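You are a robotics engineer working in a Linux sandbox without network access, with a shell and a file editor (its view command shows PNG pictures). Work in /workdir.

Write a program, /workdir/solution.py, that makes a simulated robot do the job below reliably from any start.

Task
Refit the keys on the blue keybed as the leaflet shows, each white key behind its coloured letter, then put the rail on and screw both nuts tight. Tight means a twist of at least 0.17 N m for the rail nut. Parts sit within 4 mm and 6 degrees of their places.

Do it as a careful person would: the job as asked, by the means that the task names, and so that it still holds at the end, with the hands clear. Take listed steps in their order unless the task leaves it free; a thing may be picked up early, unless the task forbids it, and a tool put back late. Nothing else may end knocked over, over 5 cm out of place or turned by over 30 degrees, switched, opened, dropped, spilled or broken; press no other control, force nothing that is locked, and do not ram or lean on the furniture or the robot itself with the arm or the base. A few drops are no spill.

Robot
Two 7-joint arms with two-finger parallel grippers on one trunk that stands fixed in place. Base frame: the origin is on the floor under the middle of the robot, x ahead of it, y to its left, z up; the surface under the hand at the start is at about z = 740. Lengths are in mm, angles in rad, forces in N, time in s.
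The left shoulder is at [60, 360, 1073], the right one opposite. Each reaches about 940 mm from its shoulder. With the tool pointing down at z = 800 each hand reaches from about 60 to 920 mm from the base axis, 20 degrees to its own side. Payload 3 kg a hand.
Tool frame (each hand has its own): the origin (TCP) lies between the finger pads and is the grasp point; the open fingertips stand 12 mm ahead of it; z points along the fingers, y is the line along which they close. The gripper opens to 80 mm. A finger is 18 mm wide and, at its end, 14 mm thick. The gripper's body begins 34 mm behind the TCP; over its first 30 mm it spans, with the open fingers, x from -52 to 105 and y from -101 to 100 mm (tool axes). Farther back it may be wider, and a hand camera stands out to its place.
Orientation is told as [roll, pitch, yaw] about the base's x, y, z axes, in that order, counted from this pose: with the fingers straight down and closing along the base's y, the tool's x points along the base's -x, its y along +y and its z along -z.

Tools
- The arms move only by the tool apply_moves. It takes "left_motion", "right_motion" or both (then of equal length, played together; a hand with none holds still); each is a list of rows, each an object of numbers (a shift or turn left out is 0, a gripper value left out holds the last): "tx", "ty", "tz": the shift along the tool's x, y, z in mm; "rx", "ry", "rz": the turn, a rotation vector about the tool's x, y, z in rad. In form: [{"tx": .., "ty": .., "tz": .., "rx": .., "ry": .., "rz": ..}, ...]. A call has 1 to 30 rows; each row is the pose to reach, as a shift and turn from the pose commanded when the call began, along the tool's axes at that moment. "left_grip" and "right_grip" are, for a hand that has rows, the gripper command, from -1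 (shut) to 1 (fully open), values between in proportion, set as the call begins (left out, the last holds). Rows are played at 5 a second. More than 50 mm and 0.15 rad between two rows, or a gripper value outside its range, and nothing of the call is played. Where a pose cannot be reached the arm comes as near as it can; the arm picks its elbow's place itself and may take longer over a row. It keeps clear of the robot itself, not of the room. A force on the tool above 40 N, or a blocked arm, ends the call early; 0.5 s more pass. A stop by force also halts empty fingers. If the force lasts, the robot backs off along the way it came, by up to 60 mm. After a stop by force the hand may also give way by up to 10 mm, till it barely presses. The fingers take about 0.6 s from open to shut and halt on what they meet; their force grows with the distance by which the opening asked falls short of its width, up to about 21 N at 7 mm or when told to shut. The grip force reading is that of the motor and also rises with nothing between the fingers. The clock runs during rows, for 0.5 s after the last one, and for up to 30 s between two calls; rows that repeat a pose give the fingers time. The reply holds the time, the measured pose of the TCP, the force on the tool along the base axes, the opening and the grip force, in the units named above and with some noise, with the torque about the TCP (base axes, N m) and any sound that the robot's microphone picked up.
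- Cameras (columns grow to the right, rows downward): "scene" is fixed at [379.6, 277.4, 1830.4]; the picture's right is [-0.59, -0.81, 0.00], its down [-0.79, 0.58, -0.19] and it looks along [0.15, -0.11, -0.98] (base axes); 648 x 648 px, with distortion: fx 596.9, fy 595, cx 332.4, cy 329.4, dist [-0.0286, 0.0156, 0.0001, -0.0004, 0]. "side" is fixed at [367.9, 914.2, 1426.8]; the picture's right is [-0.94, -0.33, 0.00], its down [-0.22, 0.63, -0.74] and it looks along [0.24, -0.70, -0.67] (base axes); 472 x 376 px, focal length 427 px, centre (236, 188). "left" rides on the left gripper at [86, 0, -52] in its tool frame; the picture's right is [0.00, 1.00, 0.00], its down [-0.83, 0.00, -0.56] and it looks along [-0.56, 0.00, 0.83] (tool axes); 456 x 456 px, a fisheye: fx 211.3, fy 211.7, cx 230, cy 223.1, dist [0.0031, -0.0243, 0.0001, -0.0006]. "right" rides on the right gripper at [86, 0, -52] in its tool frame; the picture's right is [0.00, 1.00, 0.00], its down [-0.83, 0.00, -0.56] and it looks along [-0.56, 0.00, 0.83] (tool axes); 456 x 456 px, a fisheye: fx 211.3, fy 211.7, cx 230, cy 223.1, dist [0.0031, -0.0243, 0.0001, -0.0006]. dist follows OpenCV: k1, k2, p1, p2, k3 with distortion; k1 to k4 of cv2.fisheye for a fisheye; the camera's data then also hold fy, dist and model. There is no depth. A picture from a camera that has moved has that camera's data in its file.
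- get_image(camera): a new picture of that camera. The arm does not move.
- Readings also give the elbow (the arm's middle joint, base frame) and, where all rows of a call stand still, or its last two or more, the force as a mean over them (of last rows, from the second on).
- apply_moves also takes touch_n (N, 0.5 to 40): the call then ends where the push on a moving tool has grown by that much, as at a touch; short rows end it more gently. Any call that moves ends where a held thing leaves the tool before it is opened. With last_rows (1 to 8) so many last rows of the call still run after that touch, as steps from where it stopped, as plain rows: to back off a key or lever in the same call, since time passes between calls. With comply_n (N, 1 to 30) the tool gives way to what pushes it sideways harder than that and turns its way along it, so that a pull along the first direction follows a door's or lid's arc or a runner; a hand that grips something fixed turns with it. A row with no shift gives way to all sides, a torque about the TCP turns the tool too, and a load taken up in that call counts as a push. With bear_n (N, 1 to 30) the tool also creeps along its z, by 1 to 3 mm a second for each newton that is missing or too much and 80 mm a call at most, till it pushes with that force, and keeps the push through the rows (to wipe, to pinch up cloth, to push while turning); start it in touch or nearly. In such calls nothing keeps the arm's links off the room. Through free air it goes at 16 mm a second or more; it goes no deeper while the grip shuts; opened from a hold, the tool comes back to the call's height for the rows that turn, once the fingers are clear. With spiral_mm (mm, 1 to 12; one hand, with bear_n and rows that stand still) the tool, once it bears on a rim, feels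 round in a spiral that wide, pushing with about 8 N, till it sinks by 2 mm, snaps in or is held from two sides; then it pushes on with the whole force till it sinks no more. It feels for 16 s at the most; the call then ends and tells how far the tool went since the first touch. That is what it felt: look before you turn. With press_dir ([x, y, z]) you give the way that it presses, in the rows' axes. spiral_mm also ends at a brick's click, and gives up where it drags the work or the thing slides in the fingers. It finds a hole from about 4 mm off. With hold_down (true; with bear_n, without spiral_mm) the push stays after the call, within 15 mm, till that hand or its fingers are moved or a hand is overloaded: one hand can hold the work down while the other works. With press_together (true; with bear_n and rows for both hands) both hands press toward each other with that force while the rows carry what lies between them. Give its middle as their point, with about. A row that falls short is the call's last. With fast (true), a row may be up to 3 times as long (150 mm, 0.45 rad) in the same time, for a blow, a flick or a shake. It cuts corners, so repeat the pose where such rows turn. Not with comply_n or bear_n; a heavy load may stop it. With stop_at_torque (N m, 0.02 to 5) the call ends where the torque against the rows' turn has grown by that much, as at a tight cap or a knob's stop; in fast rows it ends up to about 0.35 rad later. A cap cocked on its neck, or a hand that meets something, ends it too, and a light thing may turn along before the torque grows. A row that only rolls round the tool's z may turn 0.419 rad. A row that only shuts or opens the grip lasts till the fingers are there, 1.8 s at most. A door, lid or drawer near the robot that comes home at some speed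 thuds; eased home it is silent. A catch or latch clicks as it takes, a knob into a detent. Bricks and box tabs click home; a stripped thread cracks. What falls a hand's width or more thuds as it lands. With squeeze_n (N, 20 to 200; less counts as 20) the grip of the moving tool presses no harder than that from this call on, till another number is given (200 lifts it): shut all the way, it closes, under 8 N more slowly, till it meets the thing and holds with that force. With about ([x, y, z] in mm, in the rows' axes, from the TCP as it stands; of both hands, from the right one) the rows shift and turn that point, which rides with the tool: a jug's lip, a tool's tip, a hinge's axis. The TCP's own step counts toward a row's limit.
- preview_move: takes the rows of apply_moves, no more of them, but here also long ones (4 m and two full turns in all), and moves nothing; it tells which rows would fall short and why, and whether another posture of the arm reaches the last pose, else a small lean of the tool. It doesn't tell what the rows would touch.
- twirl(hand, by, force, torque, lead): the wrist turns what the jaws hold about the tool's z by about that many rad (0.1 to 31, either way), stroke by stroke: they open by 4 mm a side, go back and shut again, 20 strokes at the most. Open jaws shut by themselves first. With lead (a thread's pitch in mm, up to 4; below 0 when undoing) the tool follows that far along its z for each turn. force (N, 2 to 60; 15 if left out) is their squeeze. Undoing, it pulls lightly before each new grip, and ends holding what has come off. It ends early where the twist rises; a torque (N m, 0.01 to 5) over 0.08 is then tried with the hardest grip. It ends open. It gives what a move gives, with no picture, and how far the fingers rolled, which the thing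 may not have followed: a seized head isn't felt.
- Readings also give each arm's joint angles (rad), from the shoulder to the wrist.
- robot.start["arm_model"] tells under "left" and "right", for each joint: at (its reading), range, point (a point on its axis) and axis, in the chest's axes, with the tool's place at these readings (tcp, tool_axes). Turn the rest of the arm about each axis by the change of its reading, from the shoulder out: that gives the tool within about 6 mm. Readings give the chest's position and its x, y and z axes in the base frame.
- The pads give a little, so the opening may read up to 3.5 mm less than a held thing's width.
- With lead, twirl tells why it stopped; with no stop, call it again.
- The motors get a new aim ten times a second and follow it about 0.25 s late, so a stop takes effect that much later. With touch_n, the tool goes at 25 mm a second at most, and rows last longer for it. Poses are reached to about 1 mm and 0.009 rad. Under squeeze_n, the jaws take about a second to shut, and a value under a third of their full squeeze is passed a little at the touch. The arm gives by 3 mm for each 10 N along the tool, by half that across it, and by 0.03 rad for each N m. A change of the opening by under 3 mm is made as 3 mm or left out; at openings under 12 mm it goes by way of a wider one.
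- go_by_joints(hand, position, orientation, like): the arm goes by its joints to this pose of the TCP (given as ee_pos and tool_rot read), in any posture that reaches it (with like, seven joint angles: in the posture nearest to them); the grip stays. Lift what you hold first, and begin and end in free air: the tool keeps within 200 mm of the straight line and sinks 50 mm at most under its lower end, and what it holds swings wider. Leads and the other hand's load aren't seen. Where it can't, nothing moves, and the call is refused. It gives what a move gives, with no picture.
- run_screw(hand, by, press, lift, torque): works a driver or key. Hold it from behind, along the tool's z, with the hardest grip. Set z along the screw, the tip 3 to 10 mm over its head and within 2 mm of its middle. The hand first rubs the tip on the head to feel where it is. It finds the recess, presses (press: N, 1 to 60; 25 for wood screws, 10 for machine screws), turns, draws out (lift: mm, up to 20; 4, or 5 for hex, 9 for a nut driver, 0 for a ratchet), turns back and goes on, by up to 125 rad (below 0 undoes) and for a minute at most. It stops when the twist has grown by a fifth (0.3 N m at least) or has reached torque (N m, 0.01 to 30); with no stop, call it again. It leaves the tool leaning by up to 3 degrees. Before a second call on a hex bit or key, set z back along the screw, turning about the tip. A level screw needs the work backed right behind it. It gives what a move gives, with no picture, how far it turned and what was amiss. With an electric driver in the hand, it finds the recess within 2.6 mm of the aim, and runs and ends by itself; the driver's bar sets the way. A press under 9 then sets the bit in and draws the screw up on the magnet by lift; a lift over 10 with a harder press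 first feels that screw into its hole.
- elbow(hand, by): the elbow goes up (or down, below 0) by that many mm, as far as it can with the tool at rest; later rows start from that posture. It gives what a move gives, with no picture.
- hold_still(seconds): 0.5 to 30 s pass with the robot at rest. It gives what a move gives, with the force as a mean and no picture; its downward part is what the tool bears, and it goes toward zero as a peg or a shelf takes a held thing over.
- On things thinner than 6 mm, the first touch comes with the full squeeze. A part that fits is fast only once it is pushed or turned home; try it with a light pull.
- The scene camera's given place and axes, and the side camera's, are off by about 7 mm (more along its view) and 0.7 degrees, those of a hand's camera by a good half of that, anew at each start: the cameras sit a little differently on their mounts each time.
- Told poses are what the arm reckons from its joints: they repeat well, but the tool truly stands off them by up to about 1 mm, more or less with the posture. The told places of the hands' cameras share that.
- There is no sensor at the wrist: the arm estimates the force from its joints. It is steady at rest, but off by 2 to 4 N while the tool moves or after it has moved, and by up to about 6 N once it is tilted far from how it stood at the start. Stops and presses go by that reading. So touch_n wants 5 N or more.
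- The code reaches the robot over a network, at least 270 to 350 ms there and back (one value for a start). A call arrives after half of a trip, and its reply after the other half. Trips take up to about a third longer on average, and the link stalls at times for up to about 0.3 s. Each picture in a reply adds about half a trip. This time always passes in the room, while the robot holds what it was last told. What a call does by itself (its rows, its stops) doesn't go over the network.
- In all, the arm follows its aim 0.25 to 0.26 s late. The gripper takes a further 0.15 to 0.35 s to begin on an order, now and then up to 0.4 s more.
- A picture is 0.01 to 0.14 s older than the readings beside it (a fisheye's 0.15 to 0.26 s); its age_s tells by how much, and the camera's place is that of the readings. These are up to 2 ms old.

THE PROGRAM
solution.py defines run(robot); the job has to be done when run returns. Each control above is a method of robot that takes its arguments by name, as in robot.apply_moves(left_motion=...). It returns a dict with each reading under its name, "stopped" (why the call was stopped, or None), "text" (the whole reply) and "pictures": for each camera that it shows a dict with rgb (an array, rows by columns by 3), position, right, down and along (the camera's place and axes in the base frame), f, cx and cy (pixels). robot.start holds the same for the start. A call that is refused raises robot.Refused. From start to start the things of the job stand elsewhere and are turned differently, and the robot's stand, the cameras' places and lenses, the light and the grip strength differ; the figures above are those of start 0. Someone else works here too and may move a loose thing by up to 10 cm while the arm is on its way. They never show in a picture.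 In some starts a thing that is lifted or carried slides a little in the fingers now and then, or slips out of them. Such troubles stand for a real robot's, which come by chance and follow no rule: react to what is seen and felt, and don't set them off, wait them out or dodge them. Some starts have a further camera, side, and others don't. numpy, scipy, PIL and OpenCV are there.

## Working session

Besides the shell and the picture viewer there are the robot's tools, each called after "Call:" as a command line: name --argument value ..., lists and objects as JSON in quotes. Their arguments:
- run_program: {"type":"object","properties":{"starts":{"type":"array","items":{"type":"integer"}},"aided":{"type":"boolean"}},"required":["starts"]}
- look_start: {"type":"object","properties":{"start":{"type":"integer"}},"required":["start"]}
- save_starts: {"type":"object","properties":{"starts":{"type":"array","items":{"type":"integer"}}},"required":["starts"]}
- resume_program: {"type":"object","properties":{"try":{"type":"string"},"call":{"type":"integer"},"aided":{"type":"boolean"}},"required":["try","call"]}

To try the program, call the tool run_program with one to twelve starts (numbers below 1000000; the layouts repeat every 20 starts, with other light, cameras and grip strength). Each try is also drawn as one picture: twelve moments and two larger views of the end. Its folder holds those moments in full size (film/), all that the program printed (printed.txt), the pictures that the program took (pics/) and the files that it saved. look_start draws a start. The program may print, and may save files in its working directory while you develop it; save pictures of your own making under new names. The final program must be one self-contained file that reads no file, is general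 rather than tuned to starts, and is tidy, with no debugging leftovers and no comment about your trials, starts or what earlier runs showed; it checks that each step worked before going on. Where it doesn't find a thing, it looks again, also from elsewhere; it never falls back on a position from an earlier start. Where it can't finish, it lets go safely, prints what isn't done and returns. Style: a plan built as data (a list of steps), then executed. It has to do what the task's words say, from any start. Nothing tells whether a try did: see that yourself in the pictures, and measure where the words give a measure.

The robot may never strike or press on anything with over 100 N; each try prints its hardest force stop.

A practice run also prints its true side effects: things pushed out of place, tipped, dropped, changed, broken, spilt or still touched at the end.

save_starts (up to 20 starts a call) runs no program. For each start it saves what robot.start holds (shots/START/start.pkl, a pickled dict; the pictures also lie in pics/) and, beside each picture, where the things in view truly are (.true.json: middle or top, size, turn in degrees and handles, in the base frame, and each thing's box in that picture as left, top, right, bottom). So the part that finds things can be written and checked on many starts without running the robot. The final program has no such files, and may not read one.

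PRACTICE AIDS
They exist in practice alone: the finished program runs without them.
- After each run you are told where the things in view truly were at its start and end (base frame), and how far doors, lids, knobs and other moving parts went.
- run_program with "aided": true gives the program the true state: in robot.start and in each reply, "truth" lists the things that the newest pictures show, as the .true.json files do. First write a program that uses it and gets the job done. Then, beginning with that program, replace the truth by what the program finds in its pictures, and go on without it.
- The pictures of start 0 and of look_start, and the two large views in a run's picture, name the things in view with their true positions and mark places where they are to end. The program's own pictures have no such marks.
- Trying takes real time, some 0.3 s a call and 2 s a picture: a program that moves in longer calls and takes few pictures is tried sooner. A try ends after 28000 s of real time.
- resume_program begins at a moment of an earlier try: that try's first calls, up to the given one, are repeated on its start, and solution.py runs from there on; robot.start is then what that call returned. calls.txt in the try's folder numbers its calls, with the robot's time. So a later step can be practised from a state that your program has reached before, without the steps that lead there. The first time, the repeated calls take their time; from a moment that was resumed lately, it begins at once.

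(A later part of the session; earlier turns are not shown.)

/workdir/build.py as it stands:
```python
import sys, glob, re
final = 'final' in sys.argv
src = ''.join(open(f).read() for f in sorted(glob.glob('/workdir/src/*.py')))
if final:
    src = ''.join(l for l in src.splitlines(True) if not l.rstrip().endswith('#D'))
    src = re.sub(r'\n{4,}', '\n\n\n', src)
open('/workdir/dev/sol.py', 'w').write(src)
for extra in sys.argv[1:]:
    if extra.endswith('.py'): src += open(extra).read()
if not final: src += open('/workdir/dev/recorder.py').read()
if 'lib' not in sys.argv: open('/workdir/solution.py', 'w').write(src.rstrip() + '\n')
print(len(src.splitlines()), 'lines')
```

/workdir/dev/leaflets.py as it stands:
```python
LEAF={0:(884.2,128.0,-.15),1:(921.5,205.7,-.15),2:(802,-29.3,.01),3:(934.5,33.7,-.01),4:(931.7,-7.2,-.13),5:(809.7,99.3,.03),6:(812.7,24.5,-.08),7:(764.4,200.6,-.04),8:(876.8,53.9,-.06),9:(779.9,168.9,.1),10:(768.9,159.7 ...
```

```bash
cd /workdir; cat src/e_arm.py
```

```text
# ---------------------------------------------------------------- moving

DOWN = np.diag([-1.0, 1.0, -1.0, 1.0])  # the tool's pose at zero roll, pitch and yaw
UP = np.array([0.0, 0.0, 1.0])
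FINGERTIP = 12.0


class Trouble(Exception):
    """Something did not go as planned; the step has to look again and start over."""


def first(choices, complaint):
    for choice in choices:
        return choice
    raise Trouble(complaint)


def tool_pose(x, y, z, yaw=0.0, lean=0.0, roll=0.0):
    """Fingers down, then leaned so that they point away from the hand camera, rolled sideways and turned."""
    return pose(x, y, z, rz=yaw) @ pose(rx=roll) @ pose(ry=-lean) @ DOWN


def raised(place, by):
    return pose(z=by) @ place


def at_height(place, z):
    return raised(place, z - place[2, 3])


def wrapped(angle):
    return (angle + np.pi) % (2 * np.pi) - np.pi


class Arm:
    UPPER_ARM, FOREARM, FOREARM_BEND, WRIST_OFFSET, HAND_LENGTH = 326.5, 392.5, 0.21, 88.0, 207.0

    def __init__(self, robot, name):
        self.robot, self.name, self.side = robot, name, 1 if name == 'left' else -1
        self.camera, self.parked, self.tangled = Camera(), False, False
        self.held = self.hold = self.refuge = None  # the thing in the fingers, its hold, and where to leave it
        model = robot.start['arm_model'][name]
        self.shoulder = np.add(robot.start['chest position'], model['point'][1])
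        self.sense = -np.sign(np.dot(model['axis'][6], model['tool_axes'][2]))
        self.wrist_middle, self.wrist_range = self.sense * np.mean(model['range'][6]), np.ptp(model['range'][6]) / 2
        self.read(robot.start)

    def read(self, reply):
        self.reply, self.opening = reply, reply[self.name + '_width']
        self.place = np.eye(4)
        self.place[:3, :3] = Rotation.from_euler('xyz', reply[self.name + '_tool_rot']).as_matrix()
        self.place = pose(*reply[self.name + '_ee_pos']) @ self.place @ DOWN
        if reply['stopped']: print('  STOP', self.name, self.place[:3, 3], reply['stopped'], reply[self.name + '_force'])  #D
        if self.held:
            self.held.place = self.place @ np.linalg.inv(self.hold.tool)
            if self.opening < self.hold.width - 7:
                raise Trouble('the part slipped out of the fingers')

    def posture(self, place):
        """With the elbow up: the reach left at a tool pose, and the last joint's angle from its middle."""
        axis, forearm = place[:3, 2], place[:3, 3] - self.shoulder
        for _ in range(2):
            wrist = place[:3, 3] - self.HAND_LENGTH * axis - self.shoulder
            wrist -= self.WRIST_OFFSET * unit(forearm - (forearm @ axis) * axis)
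            span = np.linalg.norm(wrist)
            cosine = (self.FOREARM ** 2 + span ** 2 - self.UPPER_ARM ** 2) / (2 * self.FOREARM * span)
            dip = np.arccos(min(cosine, 1)) + self.FOREARM_BEND - np.arcsin(wrist[2] / span)
            forearm = unit(wrist * (1, 1, 0)) * np.cos(dip) - UP * np.sin(dip)
        turn = np.arctan2(-forearm @ place[:3, 1], -forearm @ place[:3, 0])
        return self.UPPER_ARM + self.FOREARM - span, wrapped(turn - self.wrist_middle)

    def spare(self, place):
        """The reach to spare at a tool pose; below zero where the arm cannot take it."""
        reach, turn = self.posture(place)
        return min(reach, 100 * (self.wrist_range - abs(turn)))

    def inward(self, place):
        """The level direction from a pose toward the shoulder."""
        return unit((self.shoulder - place[:3, 3]) * (1, 1, 0))

    def angles(self, place):
        """A tool pose as its position, its tilt and its yaw, which is counted on through the wrist's range."""
        turn = Rotation.from_matrix((place @ DOWN)[:3, :3])
        yaw = 2 * np.arctan2(*turn.as_quat()[2:])
        dx, dy = place[:2, 3] - self.shoulder[:2]
        about = np.arctan2(dy, dx) + self.wrist_middle + self.posture(place)[1]
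        return np.r_[place[:3, 3], (turn * Rotation.from_rotvec(-yaw * UP)).as_rotvec(), about + wrapped(yaw - about)]

    def between(self, start, end, pace):
        ends = self.angles(start), self.angles(end)
        span = ends[1] - ends[0]
        count = 1 + int(max(np.linalg.norm(span[:3]) / pace, np.linalg.norm(span[3:]) / 0.13))
        return [pose(*row[:6]) @ pose(rz=row[6]) @ DOWN for row in np.linspace(*ends, count + 1)[1:]]

    def rows(self, way):
        return [dict(zip(('tx', 'ty', 'tz', 'rx', 'ry', 'rz'), offset(self.place, place).tolist())) for place in way]

    def play(self, way, opening=None, **options):
        options[self.name + '_motion'] = self.rows(way)
        if opening is not None:
            options[self.name + '_grip'] = float(np.clip(opening / 40 - 1, -1, 1))
        self.parked = False
        self.read(self.robot.apply_moves(**options))
        return not self.reply['stopped']

    def move(self, *targets, pace=45, opening=None):
        """Go through free air by way of the targets."""
        targets, short = list(targets), 0
        while short < 3:
            legs = [self.between(a, b, pace) for a, b in zip([self.place] + targets, targets)]
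            way = sum(legs, [])
            if not self.play(way[:20] + way[-1:] * (len(way) <= 20), opening):
                raise Trouble(f'the {self.name} arm was stopped: {self.reply["stopped"]}')
            if np.linalg.norm(offset(self.place, way[:20][-1]) * [1, 1, 1, 100, 100, 100]) > 4:
                print('  SHORT', self.name, offset(self.place, way[:20][-1]).round(2), self.place[:3, 3].round(), self.reply[self.name + '_joint angles'])  #D
                short += 1
                if short == 2:
                    self.raise_elbow()
            elif len(way) <= 20:
                return
            targets = targets[min(np.searchsorted(np.cumsum([len(leg) for leg in legs]), 21), len(targets) - 1):]
        self.tangled = True
        raise Trouble(f'the {self.name} arm cannot reach its aim')

    def unwind(self):
        """Roll the hand about its own axis till the wrist is well away from its stops."""
        turn = self.sense * self.reply[self.name + '_joint angles'][6] - self.wrist_middle
        if abs(turn) > 1.5:
            self.play([self.place @ pose(rz=angle) for angle in np.linspace(0, turn - np.sign(turn), 16)[1:]])

    def is_wound_up(self):
        """Whether the joints that roll the arm's links have wandered toward their stops."""
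        return np.abs(self.reply[self.name + '_joint angles'][:5:2]).max() > 1.8

    def untangle(self):
        """Draw the hand up and back, and bring the joints into the posture that they began in."""
        point, self.tangled = (380, 420 * self.side, TABLE + 330), False
        high = at_height(self.place, max(self.place[2, 3], TABLE + 200))
        for place in (high, pose(*point - high[:3, 3]) @ high):
            self.play([pose(*shift) @ self.place for shift in np.linspace(0, place[:3, 3] - self.place[:3, 3], 30)])
        self.read(self.robot.go_by_joints(hand=self.name, position=list(point), orientation=[0, 0, 0],
                                          like=self.robot.start[self.name + '_joint angles']))
        print('  untangled', self.name, self.reply[self.name + '_joint angles'])  #D

    def raise_elbow(self):
        self.read(self.robot.elbow(hand=self.name, by=200))
        print('  elbow', self.reply[self.name + '_joint angles'], self.reply['text'][:60] if self.reply['stopped'] else '')  #D

    def elbow_drift(self):
        """How far the elbow has wandered out of the upright plane through shoulder and wrist."""
        wrist = self.place[:3, 3] - self.HAND_LENGTH * self.place[:3, 2]
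        return abs(unit(np.cross(wrist - self.shoulder, UP)) @ (self.reply[self.name + '_elbow'] - self.shoulder))

    def settle(self, target):
        """Take out what is left of the way to a pose."""
        for _ in range(3):
            self.play(self.between(self.place, target, 20) + [target])
            if np.linalg.norm(offset(self.place, target) * [1, 1, 0.5, 20, 40, 80]) < 0.35:
                break

    def feel(self, target, opening=None, force=6):
        """Go slowly toward a pose and stop at a touch. Tells how much of the way is left."""
        left = np.inf
        while True:
            self.play(self.between(self.place, target, 10)[-30:], opening, touch_n=force)
            before, left = left, np.linalg.norm(target[:3, 3] - self.place[:3, 3])
            if left < 1.5 or left > before - 1.5:  # the force reading is unsteady: only a second stop there is a touch
                return left

    def search_hole(self):
        """With the held part resting on a stud's end, feel round till it slips over."""
        self.play([self.place] * 2, bear_n=7, spiral_mm=3.5, press_dir=(-self.place[2, :3]).tolist())

    def grip(self, opening):
        self.play([self.place], opening)

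    def close_on(self, thing, hold):
        """Shut the fingers on a thing. If they do not stop at its width, they open again."""
        opening = self.opening
        self.grip(0)
        print('  grip', self.opening, self.reply[self.name + '_finger_force'])  #D
        if not -4 < self.opening - hold.width < 2:
            print('  width', self.opening, hold.width)  #D
            self.grip(opening)
            raise Trouble('the fingers did not close on the part')
        self.held, self.hold = thing, hold._replace(tool=np.linalg.inv(thing.place) @ self.place)

    def let_go(self, play=5):
        thing, self.held = self.held, None
        self.grip(self.hold.width + play)
        return thing

    def load(self, opening=None):
        """The hand with what it holds, as one thing."""
        hand = Thing(hand_shape(round(max(self.opening, opening or 0))), self.place)
        hand.riders = [(self.held.shape, np.linalg.inv(self.hold.tool))] if self.held else []
        return hand

    def look(self):
        picture = self.robot.get_image(camera=self.name)['pictures'][self.name]
        return View(picture, self.camera, self.place, self.opening)


# ---------------------------------------------------------------- ways to hold a part

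Hold = namedtuple('Hold', 'cost tool width')  # tool: the tool's pose in the part's frame
Grasp = namedtuple('Grasp', 'cost arm start hold')  # start: the part's pose as the fingers take it
# Along a part: the best place to take it, and the first and last from which it can be fitted.
HOLD_SPANS = {'white': (10, -26, 46), 'black': (33, -18, 48), 'rail': (0, -75, 75), 'nut': (0, 0, 0)}
HOLD_DEPTHS = {'white': 8.5, 'black': 8.5, 'rail': 9.5, 'nut': 10.5}
SPARE = 12.0


def roll_of(thing):
    """How a thing lies: by how many quarter turns it is rolled about its long axis, and by what angle more."""
    if thing.shape is NUT:
        return 2 * (thing.place[2, 2] < -0.3), 0.0
    roll = np.arctan2(-thing.place[2, 0], thing.place[2, 2])
    quarters = round(roll / (np.pi / 2))
    return quarters % 4, roll - quarters * np.pi / 2


def lies_level(thing):
    return thing.place[2, 2] > np.cos(0.2)


def levelled(thing):
    """A thing's pose without the slight tilt that closing fingers take out anyway."""
    quarters, rest = roll_of(thing)
    middle = pose(z=thing.shape.middle[2])
    if thing.shape is NUT and abs(thing.place[2, 2]) > 0.985:
        return pose(*(thing.place @ middle)[:3, 3], ry=quarters * np.pi / 2) @ np.linalg.inv(middle)
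    return thing.place @ middle @ pose(ry=-np.clip(rest, -0.25, 0.25)) @ np.linalg.inv(middle)


@functools.lru_cache
def holds(shape, quarters=0, anywhere=False):
    """The holds on a part that lies rolled by so many quarter turns: those fit for seating it, or all."""
    best, front, back = HOLD_SPANS[shape.kind]
    leans, rolls, rises = (0, 0.12, 0.24, -0.12, -0.24, -0.4), (0,), (0,)
    if anywhere:
        leans, rolls = (0, 0.15, 0.3, 0.5, -0.15, -0.3, -0.55), (0, -0.14, 0.14)
        front, back = np.array([-1, 1]) * (shape is not NUT) * (shape.corners[:, 1].max() - 7)
    if anywhere and shape is NUT:
        leans, rises = leans + (-0.65, -0.8, -1.1), (0, 4.5)
    turn, found = pose(ry=quarters * np.pi / 2), []
    for y in np.linspace(front, back, 1 + int(back - front) // 11):
        pinched = [body for body in shape.solid if body.corners[:, 1].min() < y + 10 > y - 10 < body.corners[:, 1].max()]
        if len(pinched) > 1 and shape is not NUT and anywhere:
            continue
        body = carry(turn, pinched[0].corners)
        middle, width = (body[:, 0].min() + body[:, 0].max()) / 2, np.ptp(body[:, 0])
        top = body[:, 2].max() if anywhere else min(body[:, 2].max(), KEY_HEIGHT)  # a black key's tapered cap would roll
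        tips = max(top - HOLD_DEPTHS[shape.kind], carry(turn, shape.corners)[:, 2].min() + 2.5)
        for lean, flip, roll, rise in itertools.product(leans, (0, 1)[:1 + (shape.sweep > np.pi)], rolls, rises):
            z = tips + rise + FINGERTIP * np.cos(lean) + 7 * abs(np.sin(lean))
            tool = np.linalg.inv(turn) @ tool_pose(middle, y, z, np.pi * (0.5 + flip), lean, roll)
            cost = abs(y - best) / 10 + 5 * abs(lean) + 15 * flip * (not anywhere) + 100 * abs(roll) + 3 * rise
            found.append(Hold(cost, tool, width))
    return sorted(found, key=lambda hold: hold.cost)


def strain(arm, tool):
    """What it costs an arm to take a tool pose."""
    reach, turn = arm.posture(tool)
    spare = min(reach, 100 * (arm.wrist_range - abs(turn)))
    return np.inf if spare < SPARE else max(0, 40 - spare) / 4 + abs(turn) + 10 * np.arccos(min(-tool[2, 2], 1))


def easiest(arm, hold, places):
    """Of several poses of a held part, the one that strains the arm least, after that strain."""
    return min(((strain(arm, place @ hold.tool), place) for place in places), key=lambda choice: choice[0])


def release_height(shape, hold):
    """How far over its seat a part is let go. A key slides the last way, as the fingers stay over its neighbours."""
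    tips = carry(hold.tool, grid((-9, 9), (0,), (FINGERTIP,)))[:, 2].min()
    return 0.0 if shape in (RAIL, NUT) else KEY_HEIGHT + 3 - tips


def seating_holds(shape, bench):
    """The holds for the next part of a shape that leave room to open the fingers over its seat."""
    solids, seat = Solids([bench.bed]), bench.seats(shape)[0]
    rooms = [solids.gap(Thing(finger_shape(round(hold.width + 10)), raised(seat, release_height(shape, hold)) @ hold.tool), 1.5)
             for hold in holds(shape)]
    return [hold for hold, room in zip(holds(shape), rooms) if room > max(rooms) - 0.3]


def grasps(arms, thing, choices=None, goals=None):
    """The ways to take a thing, the easiest first: by any hold, or by those choices that bring it to a goal."""
    found, starts = [], twins(thing.shape, levelled(thing))
    for arm, hold in itertools.product(arms, choices or holds(thing.shape, roll_of(thing)[0], True)):
        cost = hold.cost + 2 * arm.parked + (easiest(arm, hold, goals)[0] if goals else 0)
        if cost < np.inf:
            found += [Grasp(cost + strain(arm, start @ hold.tool), arm, start, hold) for start in starts]
    return sorted((grasp for grasp in found if grasp.cost < np.inf), key=lambda grasp: grasp.cost)


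def meetings(tools, middle):
    """Poses in mid-air for a part that both hands hold, the left one from the left."""
    across = unit(tools[1][:3, 2] - tools[0][:3, 2])
    down = tools[0][:3, 2] + tools[1][:3, 2] + 0.01 * tools[0][:3, 1]
    up = -unit(down - (down @ across) * across)
    frame = np.eye(4)
    frame[:3, :3] = np.cross(across, up), across, up
    frame = frame @ pose(*-(tools[0][:3, 3] + tools[1][:3, 3]) / 2)
    return [pose(*middle, rz=yaw) @ pose(ry=pitch) @ frame
            for yaw, pitch in grid((0, -0.4, 0.4), np.arange(12) * np.pi / 6)]
```

```bash
cd /workdir; sed -n 1,330p src/f_job.py
```

```text
# ---------------------------------------------------------------- the job

LOOK_HEIGHT = 115.0  # of the tool over the table: the fingertips clear the studs
CARRY_HEIGHT = 46.0  # of a carried part's underside: it clears any key that lies on a mat
NUT_TORQUES = 0.23, 0.3, 0.19  # N m: to run a nut down, to pull it up, and to prove it where the grip slips first
EVERYWHERE = 'everywhere'


class Job:
    def __init__(self, robot):
        self.robot, self.bench = robot, Bench()
        self.arms = [Arm(robot, name) for name in ('left', 'right')]
        self.done, self.attempt = set(), 0
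        self.doubted = None  # the point at which to look again if there is trouble
        self.balked = []  # the points at which the fingers met something unknown

    # -- getting about

    def other(self, arm):
        return self.arms[arm is self.arms[0]]

    def go(self, arm, target, opening=None):
        """Go to a pose over all that is on the table, no higher than needed, bending toward the robot if that helps."""
        solids, ways = self.bench.solids(), []
        load = carry(np.linalg.inv(arm.place), arm.load(opening).skin())
        floor = self.bench.level + (CARRY_HEIGHT if arm.held else LOOK_HEIGHT - FINGERTIP - 3)
        for early, late in ((0, 0), (0, 55), (55, 0), (55, 55), (110, 0), (0, 110), (110, 110)):
            corners = [arm.place, pose(-early) @ arm.place, pose(-late) @ target, target]
            corners = [corner for corner, needed in zip(corners, (True, early, late, True)) if needed]
            flat = [at_height(corner, 0) for corner in corners]
            places = flat[:1] + [place for leg in zip(flat, flat[1:]) for place in arm.between(*leg, 10)]
            points = np.vstack([carry(place, load) for place in places])
            z = max(floor - points[:, 2].min(), solids.lift(points, 8), min(arm.place[2, 3], target[2, 3]))
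            ways.append((z + 0.2 * (early + late), [raised(corner, max(0, z - corner[2, 3])) for corner in corners]))
            if z < max(floor - points[:, 2].min(), min(arm.place[2, 3], target[2, 3])) + 10:
                break
        way = min(ways, key=lambda way: way[0])[1]
        if opening is not None and way[0][2, 3] > arm.place[2, 3] + 3:
            arm.move(way.pop(0))
        stops = [place for before, place in zip([arm.place] + way, way + [target]) if np.abs(place - before).max() > 1e-3]
        arm.move(*stops or [target], opening=opening, pace=20 if arm.held else 45)

    def park(self, arm):
        if not arm.parked:
            place = tool_pose(400, 560 * arm.side, TABLE + 280)
            self.go(arm, place, None if arm.held else 80)
            if arm.elbow_drift() > 60:
                arm.raise_elbow()
            if arm.is_wound_up() and not arm.held:
                arm.untangle()
                self.go(arm, place)
            arm.parked = True

    def travel(self, arm, target, opening=80):
        """Bring an empty hand to a pose, with the other arm out of the way."""
        self.park(self.other(arm))
        self.go(arm, target, opening)

    # -- looking

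    def view_from(self, arm, place):
        """A picture from a pose, or from the nearest one that is in reach and has room."""
        solids, inward = self.bench.solids(), arm.inward(place)
        changes = sorted(grid(range(0, 400, 10), np.arange(-5, 6) * 0.2), key=lambda change: change[0] + 200 * abs(change[1]))
        places = (pose(*inward * way) @ place @ pose(rz=turn) for way, turn in changes)
        places = (place for place in places if arm.spare(place) > 25 and solids.gap(Thing(hand_shape(80), place)) > 12)
        self.travel(arm, first(places, 'there is no place to look from'))
        return arm.look()

    def nearest_arm(self, point):
        return max(self.arms, key=lambda arm: min(arm.spare(tool_pose(*point)), 100) + 30 * (not arm.parked))

    def views_around(self, point):
        arm = self.nearest_arm(point)
        return [self.view_from(arm, tool_pose(point[0] + dx, point[1] + dy, self.bench.level + z, yaw))
                for dx, dy, z, yaw in ((10, 85, 150, -0.7), (-50, 0, 190, 0), (10, -85, 150, 0.7))]

    def view_of_bed(self, x, y=25, arm=None):
        place = self.bench.bed.place @ tool_pose(x, y, LOOK_HEIGHT, np.pi / 2)
        return self.view_from(arm if arm and arm.spare(place) > 25 else self.nearest_arm(place[:3, 3]), place)

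    def sweep(self):
        """Pictures of the bed and of the table on both sides of it, from varied places and angles."""
        x, y = self.bench.bed.place[:2, 3] + ((0, 70, -40)[self.attempt // 2 % 3], 0)
        stations = ((0, 420, 190, 0, 0), (-50, 310, 160, 0.35, 1.2), (-10, 270, 190, 0, 0),
                    (-30, 130, 210, 0, 0), (-60, 100, 160, -0.35, -1.3), (-60, 0, 160, 0, -0.5))
        return [self.view_from(arm, tool_pose(x + dx, y + arm.side * dy, TABLE + z, arm.side * yaw, 0, arm.side * roll))
                for arm in self.arms[::-1] for dx, dy, z, roll, yaw in stations]

    def spot_bed(self):
        """Get the rough places of bed and leaflet: from the room's camera, or else from the hands held high."""
        for arm in self.arms:
            self.park(arm)
        if self.attempt == 0:
            views = [View(self.robot.get_image(camera='scene')['pictures']['scene'], Camera())]
        else:
            views = [self.view_from(arm, tool_pose(420 + 20 * self.attempt, arm.side * y, TABLE + 330))
                     for arm in self.arms for y in (300, 60)]
        for camera in {view.camera for view in views}:
            camera.balance(views)
        places = TopView(views, (300, -600), (1000, 600)).search(Thing(BED, pose(z=TABLE)), 1)
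        if not places:
            raise Trouble('the keybed is not to be seen')
        self.bench.bed.place = places[0]
        return views

    def survey(self, _):
        bench = self.bench
        overviews = self.spot_bed()
        views, middle = self.sweep(), bench.bed.place[:2, 3]
        for arm in self.arms:
            arm.camera.balance(views)
        if not bench.find_bed(views, middle, 200, calibrate=True):
            raise Trouble('the keybed is not where it seemed to be')
        bench.find_leaflet(overviews + views)
        bench.loose = []
        bench.find_loose(views, middle - (330, 640), middle + (290, 640))
        bench.calibrate(views)
        print('survey', bench.bed.place[:3, 3].round(1), round(heading(bench.bed.place), 3), [a.camera.error.round(3) for a in self.arms], 'missing', [s.kind for s in bench.missing()])  #D

    def review_bed(self):
        """Look at the bed from both sides: where it stands, and which parts sit on it."""
        bench = self.bench
        views = [self.view_of_bed(x) for x in (-65, 65)]
        if not bench.track(bench.bed, views, BED_NUDGED):
            middle = bench.bed.place[:3, 3]
            if not bench.find_bed(self.views_around(middle), middle[:2], 260):
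                raise Trouble('the keybed is not to be seen')
            views = [self.view_of_bed(x) for x in (-65, 65)]
            bench.track(bench.bed, views, BED_NUDGED)
        bench.review(views)
        return views

    def look_again(self, point=None):
        """Bring up to date what is known around a point, or of the whole table."""
        bench = self.bench
        print('  look again', point)  #D
        middle, size = (bench.bed.place[:2, 3], np.array([330, 640])) if point is None else (point[:2], np.array([260, 260]))
        from_bed = np.linalg.norm(bench.bed.place[:2, 3] - middle)
        bed_views = self.review_bed() if from_bed < 220 else []
        if from_bed < 110 and not bench.missing() and not bench.in_the_way():
            return
        views = bed_views + (self.sweep() if point is None else self.views_around(point))
        for thing in list(bench.loose):
            if (np.abs(thing.place[:2, 3] - middle) < size - 40).all() and not bench.track(thing, views, NUDGED):
                if thing.evidence < -5 or np.linalg.norm(thing.place[:2, 3] - middle) < 100:
                    bench.loose.remove(thing)
        hunches = bench.find_loose(views, middle - size, middle + size, fallen=True)
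        if bed_views:  # a part may only have seemed to be off, as a fallen one covers it
            bench.review(bed_views)
        if point is None:
            for hunch in hunches[:3]:
                if hunch.shape in bench.missing():
                    self.look_again(hunch.middle)
            if bench.missing():
                bench.spurned = []

    def find(self, shape):
        """The loose things of a shape, the nearest to the bed first."""
        things = [thing for thing in self.bench.loose if thing.shape is shape]
        if not things:
            self.doubted = EVERYWHERE
            raise Trouble('the part is not to be seen')
        return sorted(things, key=lambda thing: np.linalg.norm(thing.middle - self.bench.bed.middle))

    def see_bed(self, views):
        if not self.bench.track(self.bench.bed, views, BED_NUDGED):
            self.doubted = self.bench.bed.place[:3, 3]
            raise Trouble('the keybed is not where it was')

    # -- taking and putting down

    def has_room(self, solids, tool, opening, room):
        """Whether the hand keeps so much room at a pose, also from the table and the trays."""
        bench, hand = self.bench, Thing(hand_shape(round(opening)), tool)
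        body, skin = carry(tool, hand.shape.solid[4].corners), hand.skin()
        return (body[:, 2].min() > bench.level + 14 + room and skin[:, 2].min() > bench.level + min(room, 1)
                and solids.gap(hand, room + 1) > room and not bench.in_tray(skin))

    def opening_for(self, solids, tool, width, room):
        return next((width + play for play in (14, 9, 5) if self.has_room(solids, tool, width + play, room)), None)

    def clear(self, thing, found, rooms=(4, 1.5)):
        """Those grasps that leave room for the hand, the roomy ones first."""
        solids = self.bench.solids(but=thing)
        for room, grasp in itertools.product(rooms, found):
            tool = grasp.start @ grasp.hold.tool
            if all(np.linalg.norm(tool[:3, 3] - point) > 14 for point in self.balked):
                if self.opening_for(solids, tool, grasp.hold.width, room):
                    yield grasp

    def pick(self, thing, grasp, refuge):
        arm, hold, bench = grasp.arm, grasp.hold, self.bench
        before = thing.place  #D
        self.doubted = thing.place[:3, 3]
        tool = grasp.start @ hold.tool
        self.travel(arm, at_height(tool, max(bench.level + LOOK_HEIGHT, tool[2, 3] + 60)))
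        if not bench.track(thing, [arm.look()], NUDGED):
            bench.spurn(thing)
            raise Trouble('the part is not where it was')
        if thing.place[:3, 2] @ grasp.start[:3, 2] < 0.8:
            raise Trouble('the part lies otherwise than it seemed to')
        print('  pick', arm.name, 'moved', offset(before, thing.place).round(3), 'match', round(thing.match, 2), 'hold', offset(DOWN, hold.tool).round(2), 'spare', round(arm.spare(tool)))  #D
        start = min(twins(thing.shape, levelled(thing)), key=lambda twin: np.abs(twin - grasp.start)[:3, :3].sum())
        tool = start @ hold.tool
        openings = (self.opening_for(bench.solids(but=thing), tool, hold.width, room) for room in (1.5, 0))
        opening = first(filter(None, openings), 'there is no room for the fingers')
        arm.move(tool @ pose(z=-35), opening=opening)
        left, seen = arm.feel(tool), thing.place
        if not bench.track(thing, [arm.look()], NUDGED) or miss(thing, seen) > 6:
            raise Trouble('the part is not between the fingers')
        print('  between', offset(start, thing.place).round(3), round(thing.match, 2))  #D
        self.balked.append(tool[:3, 3])
        if left > 2:
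            raise Trouble('the fingers met something beside the part')
        thing.place = start @ pose(y=offset(start, thing.place)[1])
        arm.close_on(thing, hold)
        bench.loose.remove(thing)
        arm.refuge, self.balked = refuge, []

    def put_down(self, arm):
        """Set the held part on the free place that was chosen for it, by touch."""
        self.go(arm, raised(arm.refuge, 20) @ arm.hold.tool)
        arm.feel(raised(arm.refuge, -12) @ arm.hold.tool)
        self.doubted = arm.refuge[:3, 3]
        self.bench.loose.append(arm.let_go(9))

    # -- getting a part ready that cannot be fitted from where it lies

    def free_places(self, thing):
        """Level poses for a thing on bare mat or table, from which an arm can take it to its seat."""
        bench, seats, choices = self.bench, self.bench.seats(thing.shape), seating_holds(thing.shape, self.bench)
        middle = (thing.place[:3, 3] + seats[0][:3, 3]) / 2 - (90, 0, 0)
        view = self.view_from(self.nearest_arm(middle), tool_pose(middle[0] + 20, middle[1], bench.level + 220))
        top, solids = TopView([view], middle[:2] - 340, middle[:2] + 340), bench.solids(but=thing)
        length = np.ptp(thing.shape.corners[:, 1])
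        footprint = grid(np.linspace(-24, 24, 7), np.linspace(-10 - length / 2, 10 + length / 2, 20), [0])
        spots = sorted(grid(*[np.arange(-240, 241, 16)] * 2), key=np.linalg.norm)
        for (dx, dy), (paint, height), quarter in itertools.product(spots, (('mat', 9), ('wood', 0)), range(4)):
            place = pose(middle[0] + dx, middle[1] + dy, bench.level + height, rz=quarter * np.pi / 2)
            points = carry(place, footprint)
            if top.paint_at(paint, points).min() > 0.25 and solids.distance(points + (0, 0, 10)).min() > 5:
                onward = grasps(self.arms, Thing(thing.shape, place), choices, seats)
                if any(grasp.cost < 17 for grasp in itertools.islice(self.clear(thing, onward[:10], [6]), 1)):
                    yield place

    def passes(self, thing, grasp):
        """The ways to pass a part that lies rolled over into the other hand, which takes it from its top."""
        giver, taker = grasp.arm, self.other(grasp.arm)
        hands = {play: Solids([Thing(hand_shape(round(grasp.hold.width + play)), grasp.hold.tool)]) for play in (0, 12)}
        for hold in holds(thing.shape, 0, True):
            hold = hold._replace(tool=pose(rz=np.pi / 2 * (thing.shape is NUT)) @ hold.tool)  # on a nut the fingers cross
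            room = min(hand.gap(Thing(hand_shape(round(hold.width + play)), hold.tool), 10) for play, hand in hands.items())
            if room > (1.5 if thing.shape is NUT else 9):
                tools = (grasp.hold.tool, hold.tool)[::giver.side]
                costs = [(sum(strain(arm, place @ tool) for arm, tool in zip(self.arms, tools)), place)
                         for place in meetings(tools, (520, 0, self.bench.level + 230))]
                cost, place = min(costs, key=lambda choice: choice[0])
                if cost < np.inf:
                    yield taker, hold, place

    def hand_over(self, giver, taker, hold, place):
        thing = giver.held
        self.doubted = place[:3, 3]
        self.go(giver, place @ giver.hold.tool)
        taker.move(thing.place @ hold.tool @ pose(z=-150), thing.place @ hold.tool @ pose(z=-45), opening=hold.width + 14)
        seen = Thing(thing.shape, thing.place)
        self.bench.track(seen, [taker.look()], IN_HAND[[2, 1, 0, 4, 4, 3]] + NUDGED)
        print('  meet', offset(thing.place, seen.place).round(3), round(seen.match, 2))  #D
        try:
            if taker.feel(seen.place @ hold.tool) > 2.5:
                raise Trouble('the hands did not meet')
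            taker.close_on(seen, hold)
        except Trouble:
            taker.move(taker.place @ pose(z=-120))
            raise
        taker.refuge = giver.refuge
        giver.let_go(10)
        giver.move(giver.place @ pose(z=-120))
        self.park(giver)

    def carry_aside(self, thing):
        """Bring a thing to a free place, upright. Tells whether there was a way."""
        found = itertools.islice(self.clear(thing, grasps(self.arms, thing)), 150)
        if roll_of(thing)[0]:
            ways = ((grasp, *way) for grasp in found for way in itertools.islice(self.passes(thing, grasp), 3))
            ways = list(itertools.islice(ways, 15))
        else:
            ways = [(grasp, grasp.arm, grasp.hold, None) for grasp in found]
        solids = self.bench.solids(but=thing)
        for place in itertools.islice(self.free_places(thing), 40 if ways else 0):
            for grasp, arm, hold, meeting in ways:
                cost, goal = easiest(arm, hold, twins(thing.shape, place))
                if cost < np.inf and self.opening_for(solids, goal @ hold.tool, hold.width, 4):
                    print('  aside to', goal[:3, 3], round(heading(goal), 2), 'quarters', roll_of(thing), arm.name, offset(DOWN, hold.tool).round(2))  #D
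                    self.pick(thing, grasp, goal if arm is grasp.arm else grasp.start)
                    if arm is not grasp.arm:
                        self.hand_over(grasp.arm, arm, hold, meeting)
                        arm.refuge = goal
                    self.put_down(arm)
                    return True
        return False

    def stroke(self, thing, points, shift, press=0.0):
        """Set shut fingertips at one of some points and move them level. Tells whether there was a way."""
        solids, yaw = self.bench.solids(but=thing), np.arctan2(shift[1], shift[0])
        edge = 9 * (press > 0)  # leaning fingers press with their lower edge
        tools = [tool_pose(*point, yaw + quarter * np.pi / 2, lean) @ pose(-edge * np.sign(lean), 0, -FINGERTIP)
                 for point in points for quarter in range(4) for lean in (0, 0.25, -0.25, -0.5, -0.7)]
        choices = [(strain(arm, tool) + strain(arm, pose(*shift) @ tool) + np.linalg.norm(tool[:3, 3] - points[0]) / 8,
                    arm, tool) for arm in self.arms for tool in tools]
        for cost, arm, tool in sorted(choices, key=lambda choice: choice[0]):
            if cost < np.inf and all(self.has_room(solids, pose(*way) @ tool, 0, 2) for way in np.linspace(0, shift, 5)):
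                print('  stroke', arm.name, offset(DOWN, tool).round(2), shift.round(), press)  #D
                self.doubted = thing.middle + shift / 2
                self.travel(arm, raised(tool, 30), 0)
                arm.feel(raised(tool, -2 * press))
                start = raised(arm.place, -press)
                way = [start] * 2 + arm.between(start, pose(*shift) @ start, 2.5)
                while way and arm.play(way[:30], touch_n=15):
                    way = way[30:]
                print('  stroked', offset(start, arm.place).round(2), arm.reply[arm.name + '_force'])  #D
                arm.move(raised(arm.place, 30))
                thing.place = pose(*shift) @ thing.place
                if not press:  # it was pushed over, and has to be found anew
                    self.bench.loose.remove(thing)
                self.look_again(self.doubted)
                return True
        return False
```

```bash
cd /workdir; sed -n 331,700p src/f_job.py
```

```text
    def tip_over(self, thing):
        """Push a nut that stands on its rim over onto its boss. Tells whether there was one, and a way."""
        if thing.shape is not NUT or abs(thing.place[2, 2]) > 0.85:
            return False
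        way = unit(thing.place[:3, 2] * (-1, -1, 0))
        start = np.r_[thing.middle[:2], thing.skin()[:, 2].max() - 6] - 29 * way
        return self.stroke(thing, [start], 36 * way)

    def slides(self, thing, direction):
        """The shortest shift in a direction, if any, after which the fingers have room at one of a thing's ends."""
        bench, solids = self.bench, self.bench.solids(but=thing)
        ends = [hold for hold in holds(thing.shape, roll_of(thing)[0], True)
                if abs(hold.tool[1, 3]) > thing.shape.corners[:, 1].max() - 20]
        touch, under = min(solids.gap(thing), 0), np.r_[thing.middle[:2], thing.skin()[:, 2].min()]
        for shift in np.arange(8, 150, 8)[:, None] * direction:
            moved = Thing(thing.shape, pose(*shift) @ thing.place)
            falls = under[2] > bench.level + 14 and solids.distance(np.array([under + shift]))[0] > 10
            if falls or solids.gap(moved) < touch - 3 or bench.in_tray(moved.skin()) > bench.in_tray(thing.skin()):
                return
            if any(self.clear(thing, grasps(self.arms, moved, ends), [4])):
                yield shift + 8 * direction
                return

    def drag(self, thing):
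        """Slide a thing under the fingertips to where it can be taken. Tells whether there was a way."""
        along, own = thing.place[:3, 1], Solids([thing])
        directions = [unit(along * (way, way, 0)) for way in (1, -1)]
        directions += [(self.bench.bed.place @ pose(rz=eighth * np.pi / 4))[:3, 0] for eighth in range(8)]
        if lies_level(thing) and thing.shape is not NUT:  # dragged sideways, it would fall over
            directions = [direction for direction in directions if abs(direction @ along) > 0.9]
        shifts = [shift for direction in directions for shift in self.slides(thing, direction)]
        shares = (0,) if thing.shape is NUT else (0, 0.35, -0.35, 0.7, -0.7)
        points = [thing.middle + along * share * thing.shape.corners[:, 1].max() for share in shares]
        points = [point + UP * own.lift(point[None], 0) for point in points]
        return any(self.stroke(thing, points, shift, 2.5)
                   for shift in sorted(shifts, key=lambda shift: 2 * np.linalg.norm(shift) - abs(shift @ along)))

    def set_aside(self, thing):
        """Take one step toward having a thing upright and free: move it, or the neighbour that hems it in."""
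        own = Solids([thing])
        neighbours = [other for other in self.bench.loose if other is not thing and own.gap(other, 30) < 25]
        if not (self.tip_over(thing) or self.carry_aside(thing) or self.drag(thing)
                or any(map(self.carry_aside, sorted(neighbours, key=own.gap)))):
            self.bench.spurn(thing)
            self.doubted, self.balked = thing.middle, []
            raise Trouble('the part cannot be taken where it lies')

    # -- fitting

    def see_held(self, arm):
        """Find the held part and the bed in one picture, so that the camera's errors drop out."""
        thing, view = arm.held, arm.look()
        expected, bed_before = thing.place, self.bench.bed.place  #D
        self.bench.loose.append(thing)
        try:
            self.bench.track(thing, [view], IN_HAND)
            self.see_bed([view])
        finally:
            self.bench.loose.remove(thing)
        print('  held', offset(expected, thing.place).round(3), round(thing.match, 2), 'bed', offset(bed_before, self.bench.bed.place).round(3), round(self.bench.bed.match, 2))  #D
        if thing.match < 0.35:
            raise Trouble('the part is not to be seen in the fingers')
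        arm.hold = arm.hold._replace(tool=np.linalg.inv(thing.place) @ arm.place)

    def line_up(self, arm, hover):
        """Bring the held part to a pose over the bed, going by what the hand's camera shows."""
        # A black key's front end is hard to tell from its dark slot, but shows well over the white keys.
        viewed = pose(y=-14 * (arm.held.shape is BLACK)) @ hover
        for _ in range(3):
            self.go(arm, self.bench.bed.place @ viewed @ arm.hold.tool)
            self.see_held(arm)
            if miss(arm.held, self.bench.bed.place @ viewed) < 2.5:
                break

    def lower(self, arm, seat):
        """Lower the held part over its pins or studs, as far as the fingers may go."""
        bed, shape = self.bench.bed, arm.held.shape
        on_studs = shape in (RAIL, NUT)
        hover = raised(seat, STUD_TOP + 9 - seat[2, 3] if on_studs else 29)
        for shift in ((0, 0), (0, 0), (0, 1.5), (0, -1.5), (1.2, 0), (-1.2, 0)):
            self.line_up(arm, hover)
            aim = bed.place @ pose(*shift)
            arm.settle(aim @ hover @ arm.hold.tool)
            rise = -1.5 if on_studs else release_height(shape, arm.hold) + max(0, TABLE - self.bench.level)
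            goal = aim @ raised(seat, rise) @ arm.hold.tool
            arm.feel(goal)
            if on_studs and arm.place[2, 3] - goal[2, 3] > 5:
                arm.search_hole()
            print('  down: rise', round(rise, 1), 'left', offset(goal, arm.place)[:3].round(1), 'z', round(arm.place[2, 3], 1), 'F', arm.reply[arm.name + '_force'])  #D
            if arm.place[2, 3] - goal[2, 3] < (5 if on_studs else 2.5):
                return
            arm.move(at_height(arm.place, (aim @ hover @ arm.hold.tool)[2, 3]))
        raise Trouble('the part does not go onto its pins')

    def see_seated(self, arm, name):
        """Look from aside whether a part sits on its seat, and whether the others still do."""
        bench, x = self.bench, PARTS[name].seat[0, 3]
        aside = 72 if PARTS[name].shape is BLACK else 45
        views = [self.view_of_bed(np.clip(x - aside * np.sign(x), -70, 70), arm=arm)]
        self.see_bed(views)
        seated = bench.sits(name, views)
        print('  seated', seated, bench.last, 'bed', round(bench.bed.match, 2))  #D
        if not seated:
            raise Trouble('the part is not seen to sit on its seat')
        others = list(bench.fitted)
        bench.set_fitted(name, PARTS[name].seat)
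        for other in others:
            if bench.seems_off(other, views):
                raise Trouble(f'{other} seems to have come off its seat')

    def fit_part(self, name):
        bench, shape, fitted = self.bench, PARTS[name].shape, set(self.bench.fitted)
        for _ in range(5):
            seats, fitting = bench.seats(shape), seating_holds(shape, bench)
            things = [] if bench.in_the_way() else self.find(shape)
            choices = [(grasp, thing) for thing in things if lies_level(thing)
                       for grasp in itertools.islice(self.clear(thing, grasps(self.arms, thing, fitting, seats)), 1)]
            if choices:
                break
            self.set_aside((bench.in_the_way() + things)[0])
            if set(bench.fitted) != fitted:  # another step may be due now
                return
        else:
            raise Trouble('the part cannot be brought to its seat')
        grasp, thing = min(choices, key=lambda choice: choice[0].cost)
        arm, seat = grasp.arm, np.linalg.inv(bench.bed.place) @ easiest(grasp.arm, grasp.hold, seats)[1]
        self.pick(thing, grasp, grasp.start)
        self.lower(arm, seat)
        self.doubted = arm.let_go().place[:3, 3]
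        self.see_seated(arm, name)

    def check_fitted(self, _):
        fitted = set(self.bench.fitted)
        self.doubted = self.bench.bed.place[:3, 3]
        self.review_bed()
        if fitted - set(self.bench.fitted):
            raise Trouble('a part is off its seat')

    # -- the nuts

    def over_stud(self, arm, name):
        """The pose in which a hand takes a nut on its stud to turn it."""
        seat = self.bench.fitted.get(name, PARTS[name].seat)
        return tool_pose(*(self.bench.bed.place @ seat)[:3, 3] + (0, 0, 15.5), -0.2 * arm.side)

    def pulls(self, name):
        """The ways to slide the bed by a post till an upright hand can turn freely over its stud, each with its cost."""
        bed, leaflet = self.bench.bed.place, Solids([self.bench.leaflet])
        corners = carry(bed, BED.bodies[0].corners)
        for arm, angle in itertools.product(self.arms, (0, -0.2, 0.2, -0.4, 0.4)):
            over, direction = raised(self.over_stud(arm, name), -THREAD_LENGTH), pose(rz=angle)[:3, :3] @ (-1, 0, 0)
            ways = (way for way in range(0, 70, 2) if arm.spare(pose(*direction * way) @ over) > SPARE + 5
                    and leaflet.gap(Thing(SWEPT, pose(*direction * way) @ over)) > 4)
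            for way in itertools.islice(ways, 1):
                # The hand turns as the bed would by itself, and makes up for the give of the arm.
                lever, way = np.cross(over[:3, 3] - bed[:3, 3], direction)[2], way + 4 * (way > 0)
                motion = pose(*over[:3, 3] + direction * way, rz=way * lever / (150 ** 2 + lever ** 2)) @ pose(*-over[:3, 3])
                shifts = carry(motion, corners) - corners
                yield np.linalg.norm(shifts.mean(axis=0)) + np.abs(shifts[:, 1]).max(), arm, motion

    def draw_bed_near(self, _):
        """Where a stud is out of an upright hand's reach, pull the bed a little nearer by that post."""
        bench = self.bench
        for name in ('left nut', 'right nut') * 2:
            cost, arm, motion = first(sorted(self.pulls(name), key=lambda pull: pull[0]), 'a stud is out of reach')
            if cost < 1:
                continue
            self.see_bed([self.view_of_bed(0, arm=arm)])
            before = bench.bed.place  #D
            post, leaflet = bench.bed.place @ pose(*PARTS[name].seat[:2, 3], POST_TOP + 3), Solids([bench.leaflet])
            grips = [(post @ tool_pose(0, 0, 0, quarter * np.pi / 2, lean), 20 if quarter % 2 else 40)
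                     for lean in (0, 0.12, -0.12, 0.24, -0.24, -0.4) for quarter in (1, 3, 0, 2)]
            tool, width = first(((tool, width) for tool, width in grips if arm.spare(tool) > SPARE
                                 and leaflet.gap(Thing(hand_shape(width + 12), tool)) > 8), 'the post is out of reach')
            self.travel(arm, at_height(tool, bench.level + LOOK_HEIGHT), width + 12)
            if arm.feel(tool) > 2:
                raise Trouble('the fingers met something beside the post')
            arm.grip(0)
            print('  pull', name, round(cost), offset(bench.bed.place, motion @ bench.bed.place).round(2), arm.name, arm.opening)  #D
            arm.play(arm.between(arm.place, motion @ arm.place, 5), touch_n=30)
            arm.grip(width + 12)
            bench.bed.place = motion @ bench.bed.place
            views = [self.view_from(arm, tool_pose(*bench.bed.place[:2, 3], bench.level + 160))]
            if not bench.track(bench.bed, views, BED_UNSURE):
                self.doubted = bench.bed.place[:3, 3]
                raise Trouble('the keybed did not follow')
            print('  pulled', offset(before, bench.bed.place).round(3))  #D

    def see_nut(self, arm, name):
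        """Find a nut on its stud. Tells how far it stands over the rail."""
        bench, known = self.bench, self.bench.fitted[name]
        views = [self.view_of_bed(0.55 * known[0, 3], 40, arm)]
        self.see_bed(views)
        nut = Thing(NUT, bench.bed.place @ known)
        bench.set_fitted(name, None)
        seen = bench.track(nut, views, SEATED * (1, 0.5, 2, 1, 1, 1))
        height = offset(bench.bed.place, nut.place)[2]
        bench.set_fitted(name, at_height(known, np.clip(height, RAIL_TOP, RAIL_TOP + THREAD_LENGTH)))
        print('  nut', seen, round(nut.match, 2), offset(bench.bed.place @ PARTS[name].seat, nut.place).round(2))  #D
        if not seen:
            raise Trouble('the nut is not to be seen on its stud')
        return height - RAIL_TOP

    def twirl(self, arm, name, by, torque):
        """Turn a nut down. Tells whether the twist rose to the torque."""
        tool = self.over_stud(arm, name)
        self.travel(arm, raised(tool, 28), 36)
        arm.settle(raised(tool, 20))
        if arm.feel(tool) > 2:
            raise Trouble('the fingers met something beside the nut')
        arm.read(self.robot.twirl(hand=arm.name, by=by, force=20, torque=torque, lead=THREAD_PITCH))
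        print('  twirl', arm.name, torque, 'rose' in arm.reply['text'], round(arm.reply['clock']), arm.reply.get('fingers rolled'), (arm.place[:3, 3] - tool[:3, 3]).round(1), arm.reply[arm.name + '_torque'], [l for l in arm.reply['text'].splitlines() if 'sound' in l or 'heard' in l])  #D
        resisted = 'rose to the torque' in arm.reply['text']
        arm.unwind()
        return resisted

    def tighten(self, name):
        """Run a nut down, pull it up as hard as the fingers can, and make sure that it resists enough."""
        arms = sorted(self.arms, key=lambda arm: (-min(arm.spare(self.over_stud(arm, name)), 40), arm.parked))
        arms = [arm for arm in arms if arm.spare(self.over_stud(arm, name)) > SPARE] or arms[:1]
        arm, (running, final, proof) = arms[self.attempt % len(arms)], NUT_TORQUES
        self.doubted = self.bench.bed.place[:3, 3]
        height, resisted = self.see_nut(arm, name), False
        for _ in range(5):
            way = 2 * np.pi * np.clip(height, 0, THREAD_LENGTH) / THREAD_PITCH
            resisted = self.twirl(arm, name, min(way + 4, 20), running)
            before, height = height, self.see_nut(arm, name)
            if height < 1.5 and (resisted or before - height < 0.5):
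                break
        else:
            raise Trouble('the nut does not go down its thread')
        if not (self.twirl(arm, name, 2, final) or resisted or self.twirl(arm, name, 3, proof)):
            raise Trouble('the nut does not resist enough')

    # -- running the plan

    def recover(self):
        """After trouble: get the hands free and look again where things are in doubt."""
        doubts = [self.doubted]
        for arm in self.arms:
            if arm.tangled:
                arm.untangle()
            if arm.held and arm.opening < arm.hold.width - 7:
                doubts, arm.held = [arm.held.place[:3, 3]], None
            elif arm.held:
                self.park(self.other(arm))
                self.put_down(arm)
                doubts.append(self.bench.bed.place[:3, 3])
        for point in doubts[-1:]:
            self.doubted = point
            if point is not None:
                self.look_again(None if point is EVERYWHERE else point)

    def is_done(self, step):
        if step.action is Job.fit_part:
            return step.part in self.bench.fitted
        return step in self.done

    def execute(self, plan):
        """Always take the first step that is not done, so that a part which has come off is put back."""
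        tries, troubled = dict.fromkeys(plan, 0), False
        while True:
            step = next((step for step in plan if not self.is_done(step)), None)
            if step is None or tries[step] == 10:
                return
            print(step, tries[step], round(max(arm.reply['clock'] for arm in self.arms)))  #D
            self.step = step  #D
            self.attempt, tries[step] = tries[step], tries[step] + 1
            self.bench.lenience = 0.02 * max(0, self.attempt - 2)
            try:
                if troubled:
                    self.recover()
                    troubled = False
                    if step is not next((step for step in plan if not self.is_done(step)), None):
                        continue
                self.doubted = None
                step.action(self, step.part)
                self.done = set(plan[:plan.index(step) + 1])
            except (Trouble, self.robot.Refused) as trouble:
                print(f'{step.title}: {trouble}')
                troubled = True

    def clear_hands(self):
        """Set down what is still held and take both arms out of the way."""
        for arm in sorted(self.arms, key=lambda arm: arm.held is not None):
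            for action in (self.put_down,) * (arm.held is not None) + (self.park,):
                try:
                    action(arm)
                except (Trouble, self.robot.Refused) as trouble:
                    arm.held = None
                    print(f'clear the hands: {trouble}')


class Step(namedtuple('Step', 'title action part')):
    def __str__(self): return self.title  #D


PLAN = [
    Step('find the keybed and the parts', Job.survey, None),
    Step('have the keybed within reach', Job.draw_bed_near, None),
    *[Step(f'fit the white key {note}', Job.fit_part, note) for note in WHITE_NOTES],
    *[Step(f'fit the black key {note}', Job.fit_part, note) for note in BLACK_NOTES],
    Step('check the keys', Job.check_fitted, None),
    Step('put the rail on', Job.fit_part, 'rail'),
    Step('put the left nut on', Job.fit_part, 'left nut'),
    Step('put the right nut on', Job.fit_part, 'right nut'),
    Step('screw the left nut tight', Job.tighten, 'left nut'),
    Step('screw the right nut tight', Job.tighten, 'right nut'),
    Step('check all parts', Job.check_fitted, None),
]


def run(robot):
    np.set_printoptions(precision=3, suppress=True, linewidth=200)  #D
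    job = Job(robot)
    job.execute(PLAN)
    job.clear_hands()
    left = [step.title for step in PLAN if not job.is_done(step)]
    print('Not done: ' + '; '.join(left) if left else 'Done.')
```

```bash
cd /workdir; python3 build.py; cat dev/m2.sh; cat dev/pl.sh; nproc; (cd dev; time timeout 560 python3 mock.py "range(0,4)" 2>&1 | tail -12)
```

```text
1875 lines
cd /workdir; python3 build.py lib >/dev/null; cd dev; (timeout 570 python3 m2.py "$1" > /tmp/a.txt 2>&1 & timeout 570 python3 m2.py "$2" > /tmp/b.txt 2>&1; wait); cat /tmp/a.txt /tmp/b.txt | sed -E "s/calls [0-9]+ pics [0-9]+ //; s/fit the (white|black) key//g; s/'[^']*slipped out of the fingers',? ?//; s/\.0//g; s/^[0-9]+ //; s/ clock [0-9]+//" | cut -c1-330
grep -v "found False" /workdir/runs/$1/log.txt | sed -E 's/stopped in row ([0-9]+) \((left|right) hand\): the force on the tool changed by as much.*(\[[^]]*\])$/touch \3/; s/np.float64//g' | grep -v "^  elbow" | cut -c1-${3:-150} | awk "/^$2/,0"
2
0  OK seated 16 clock 917 calls 342 pics 90 carries 17 spare 14 cpu 20 [] []
1  OK seated 16 clock 954 calls 374 pics 98 carries 20 spare 13 cpu 21 [] []
2  OK seated 16 clock 894 calls 328 pics 87 carries 16 spare 24 cpu 18 [] []
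3  OK seated 16 clock 950 calls 352 pics 92 carries 18 spare 13 cpu 20 [] []
real	1m20.074s
user	1m22.506s
sys	0m0.176s
```

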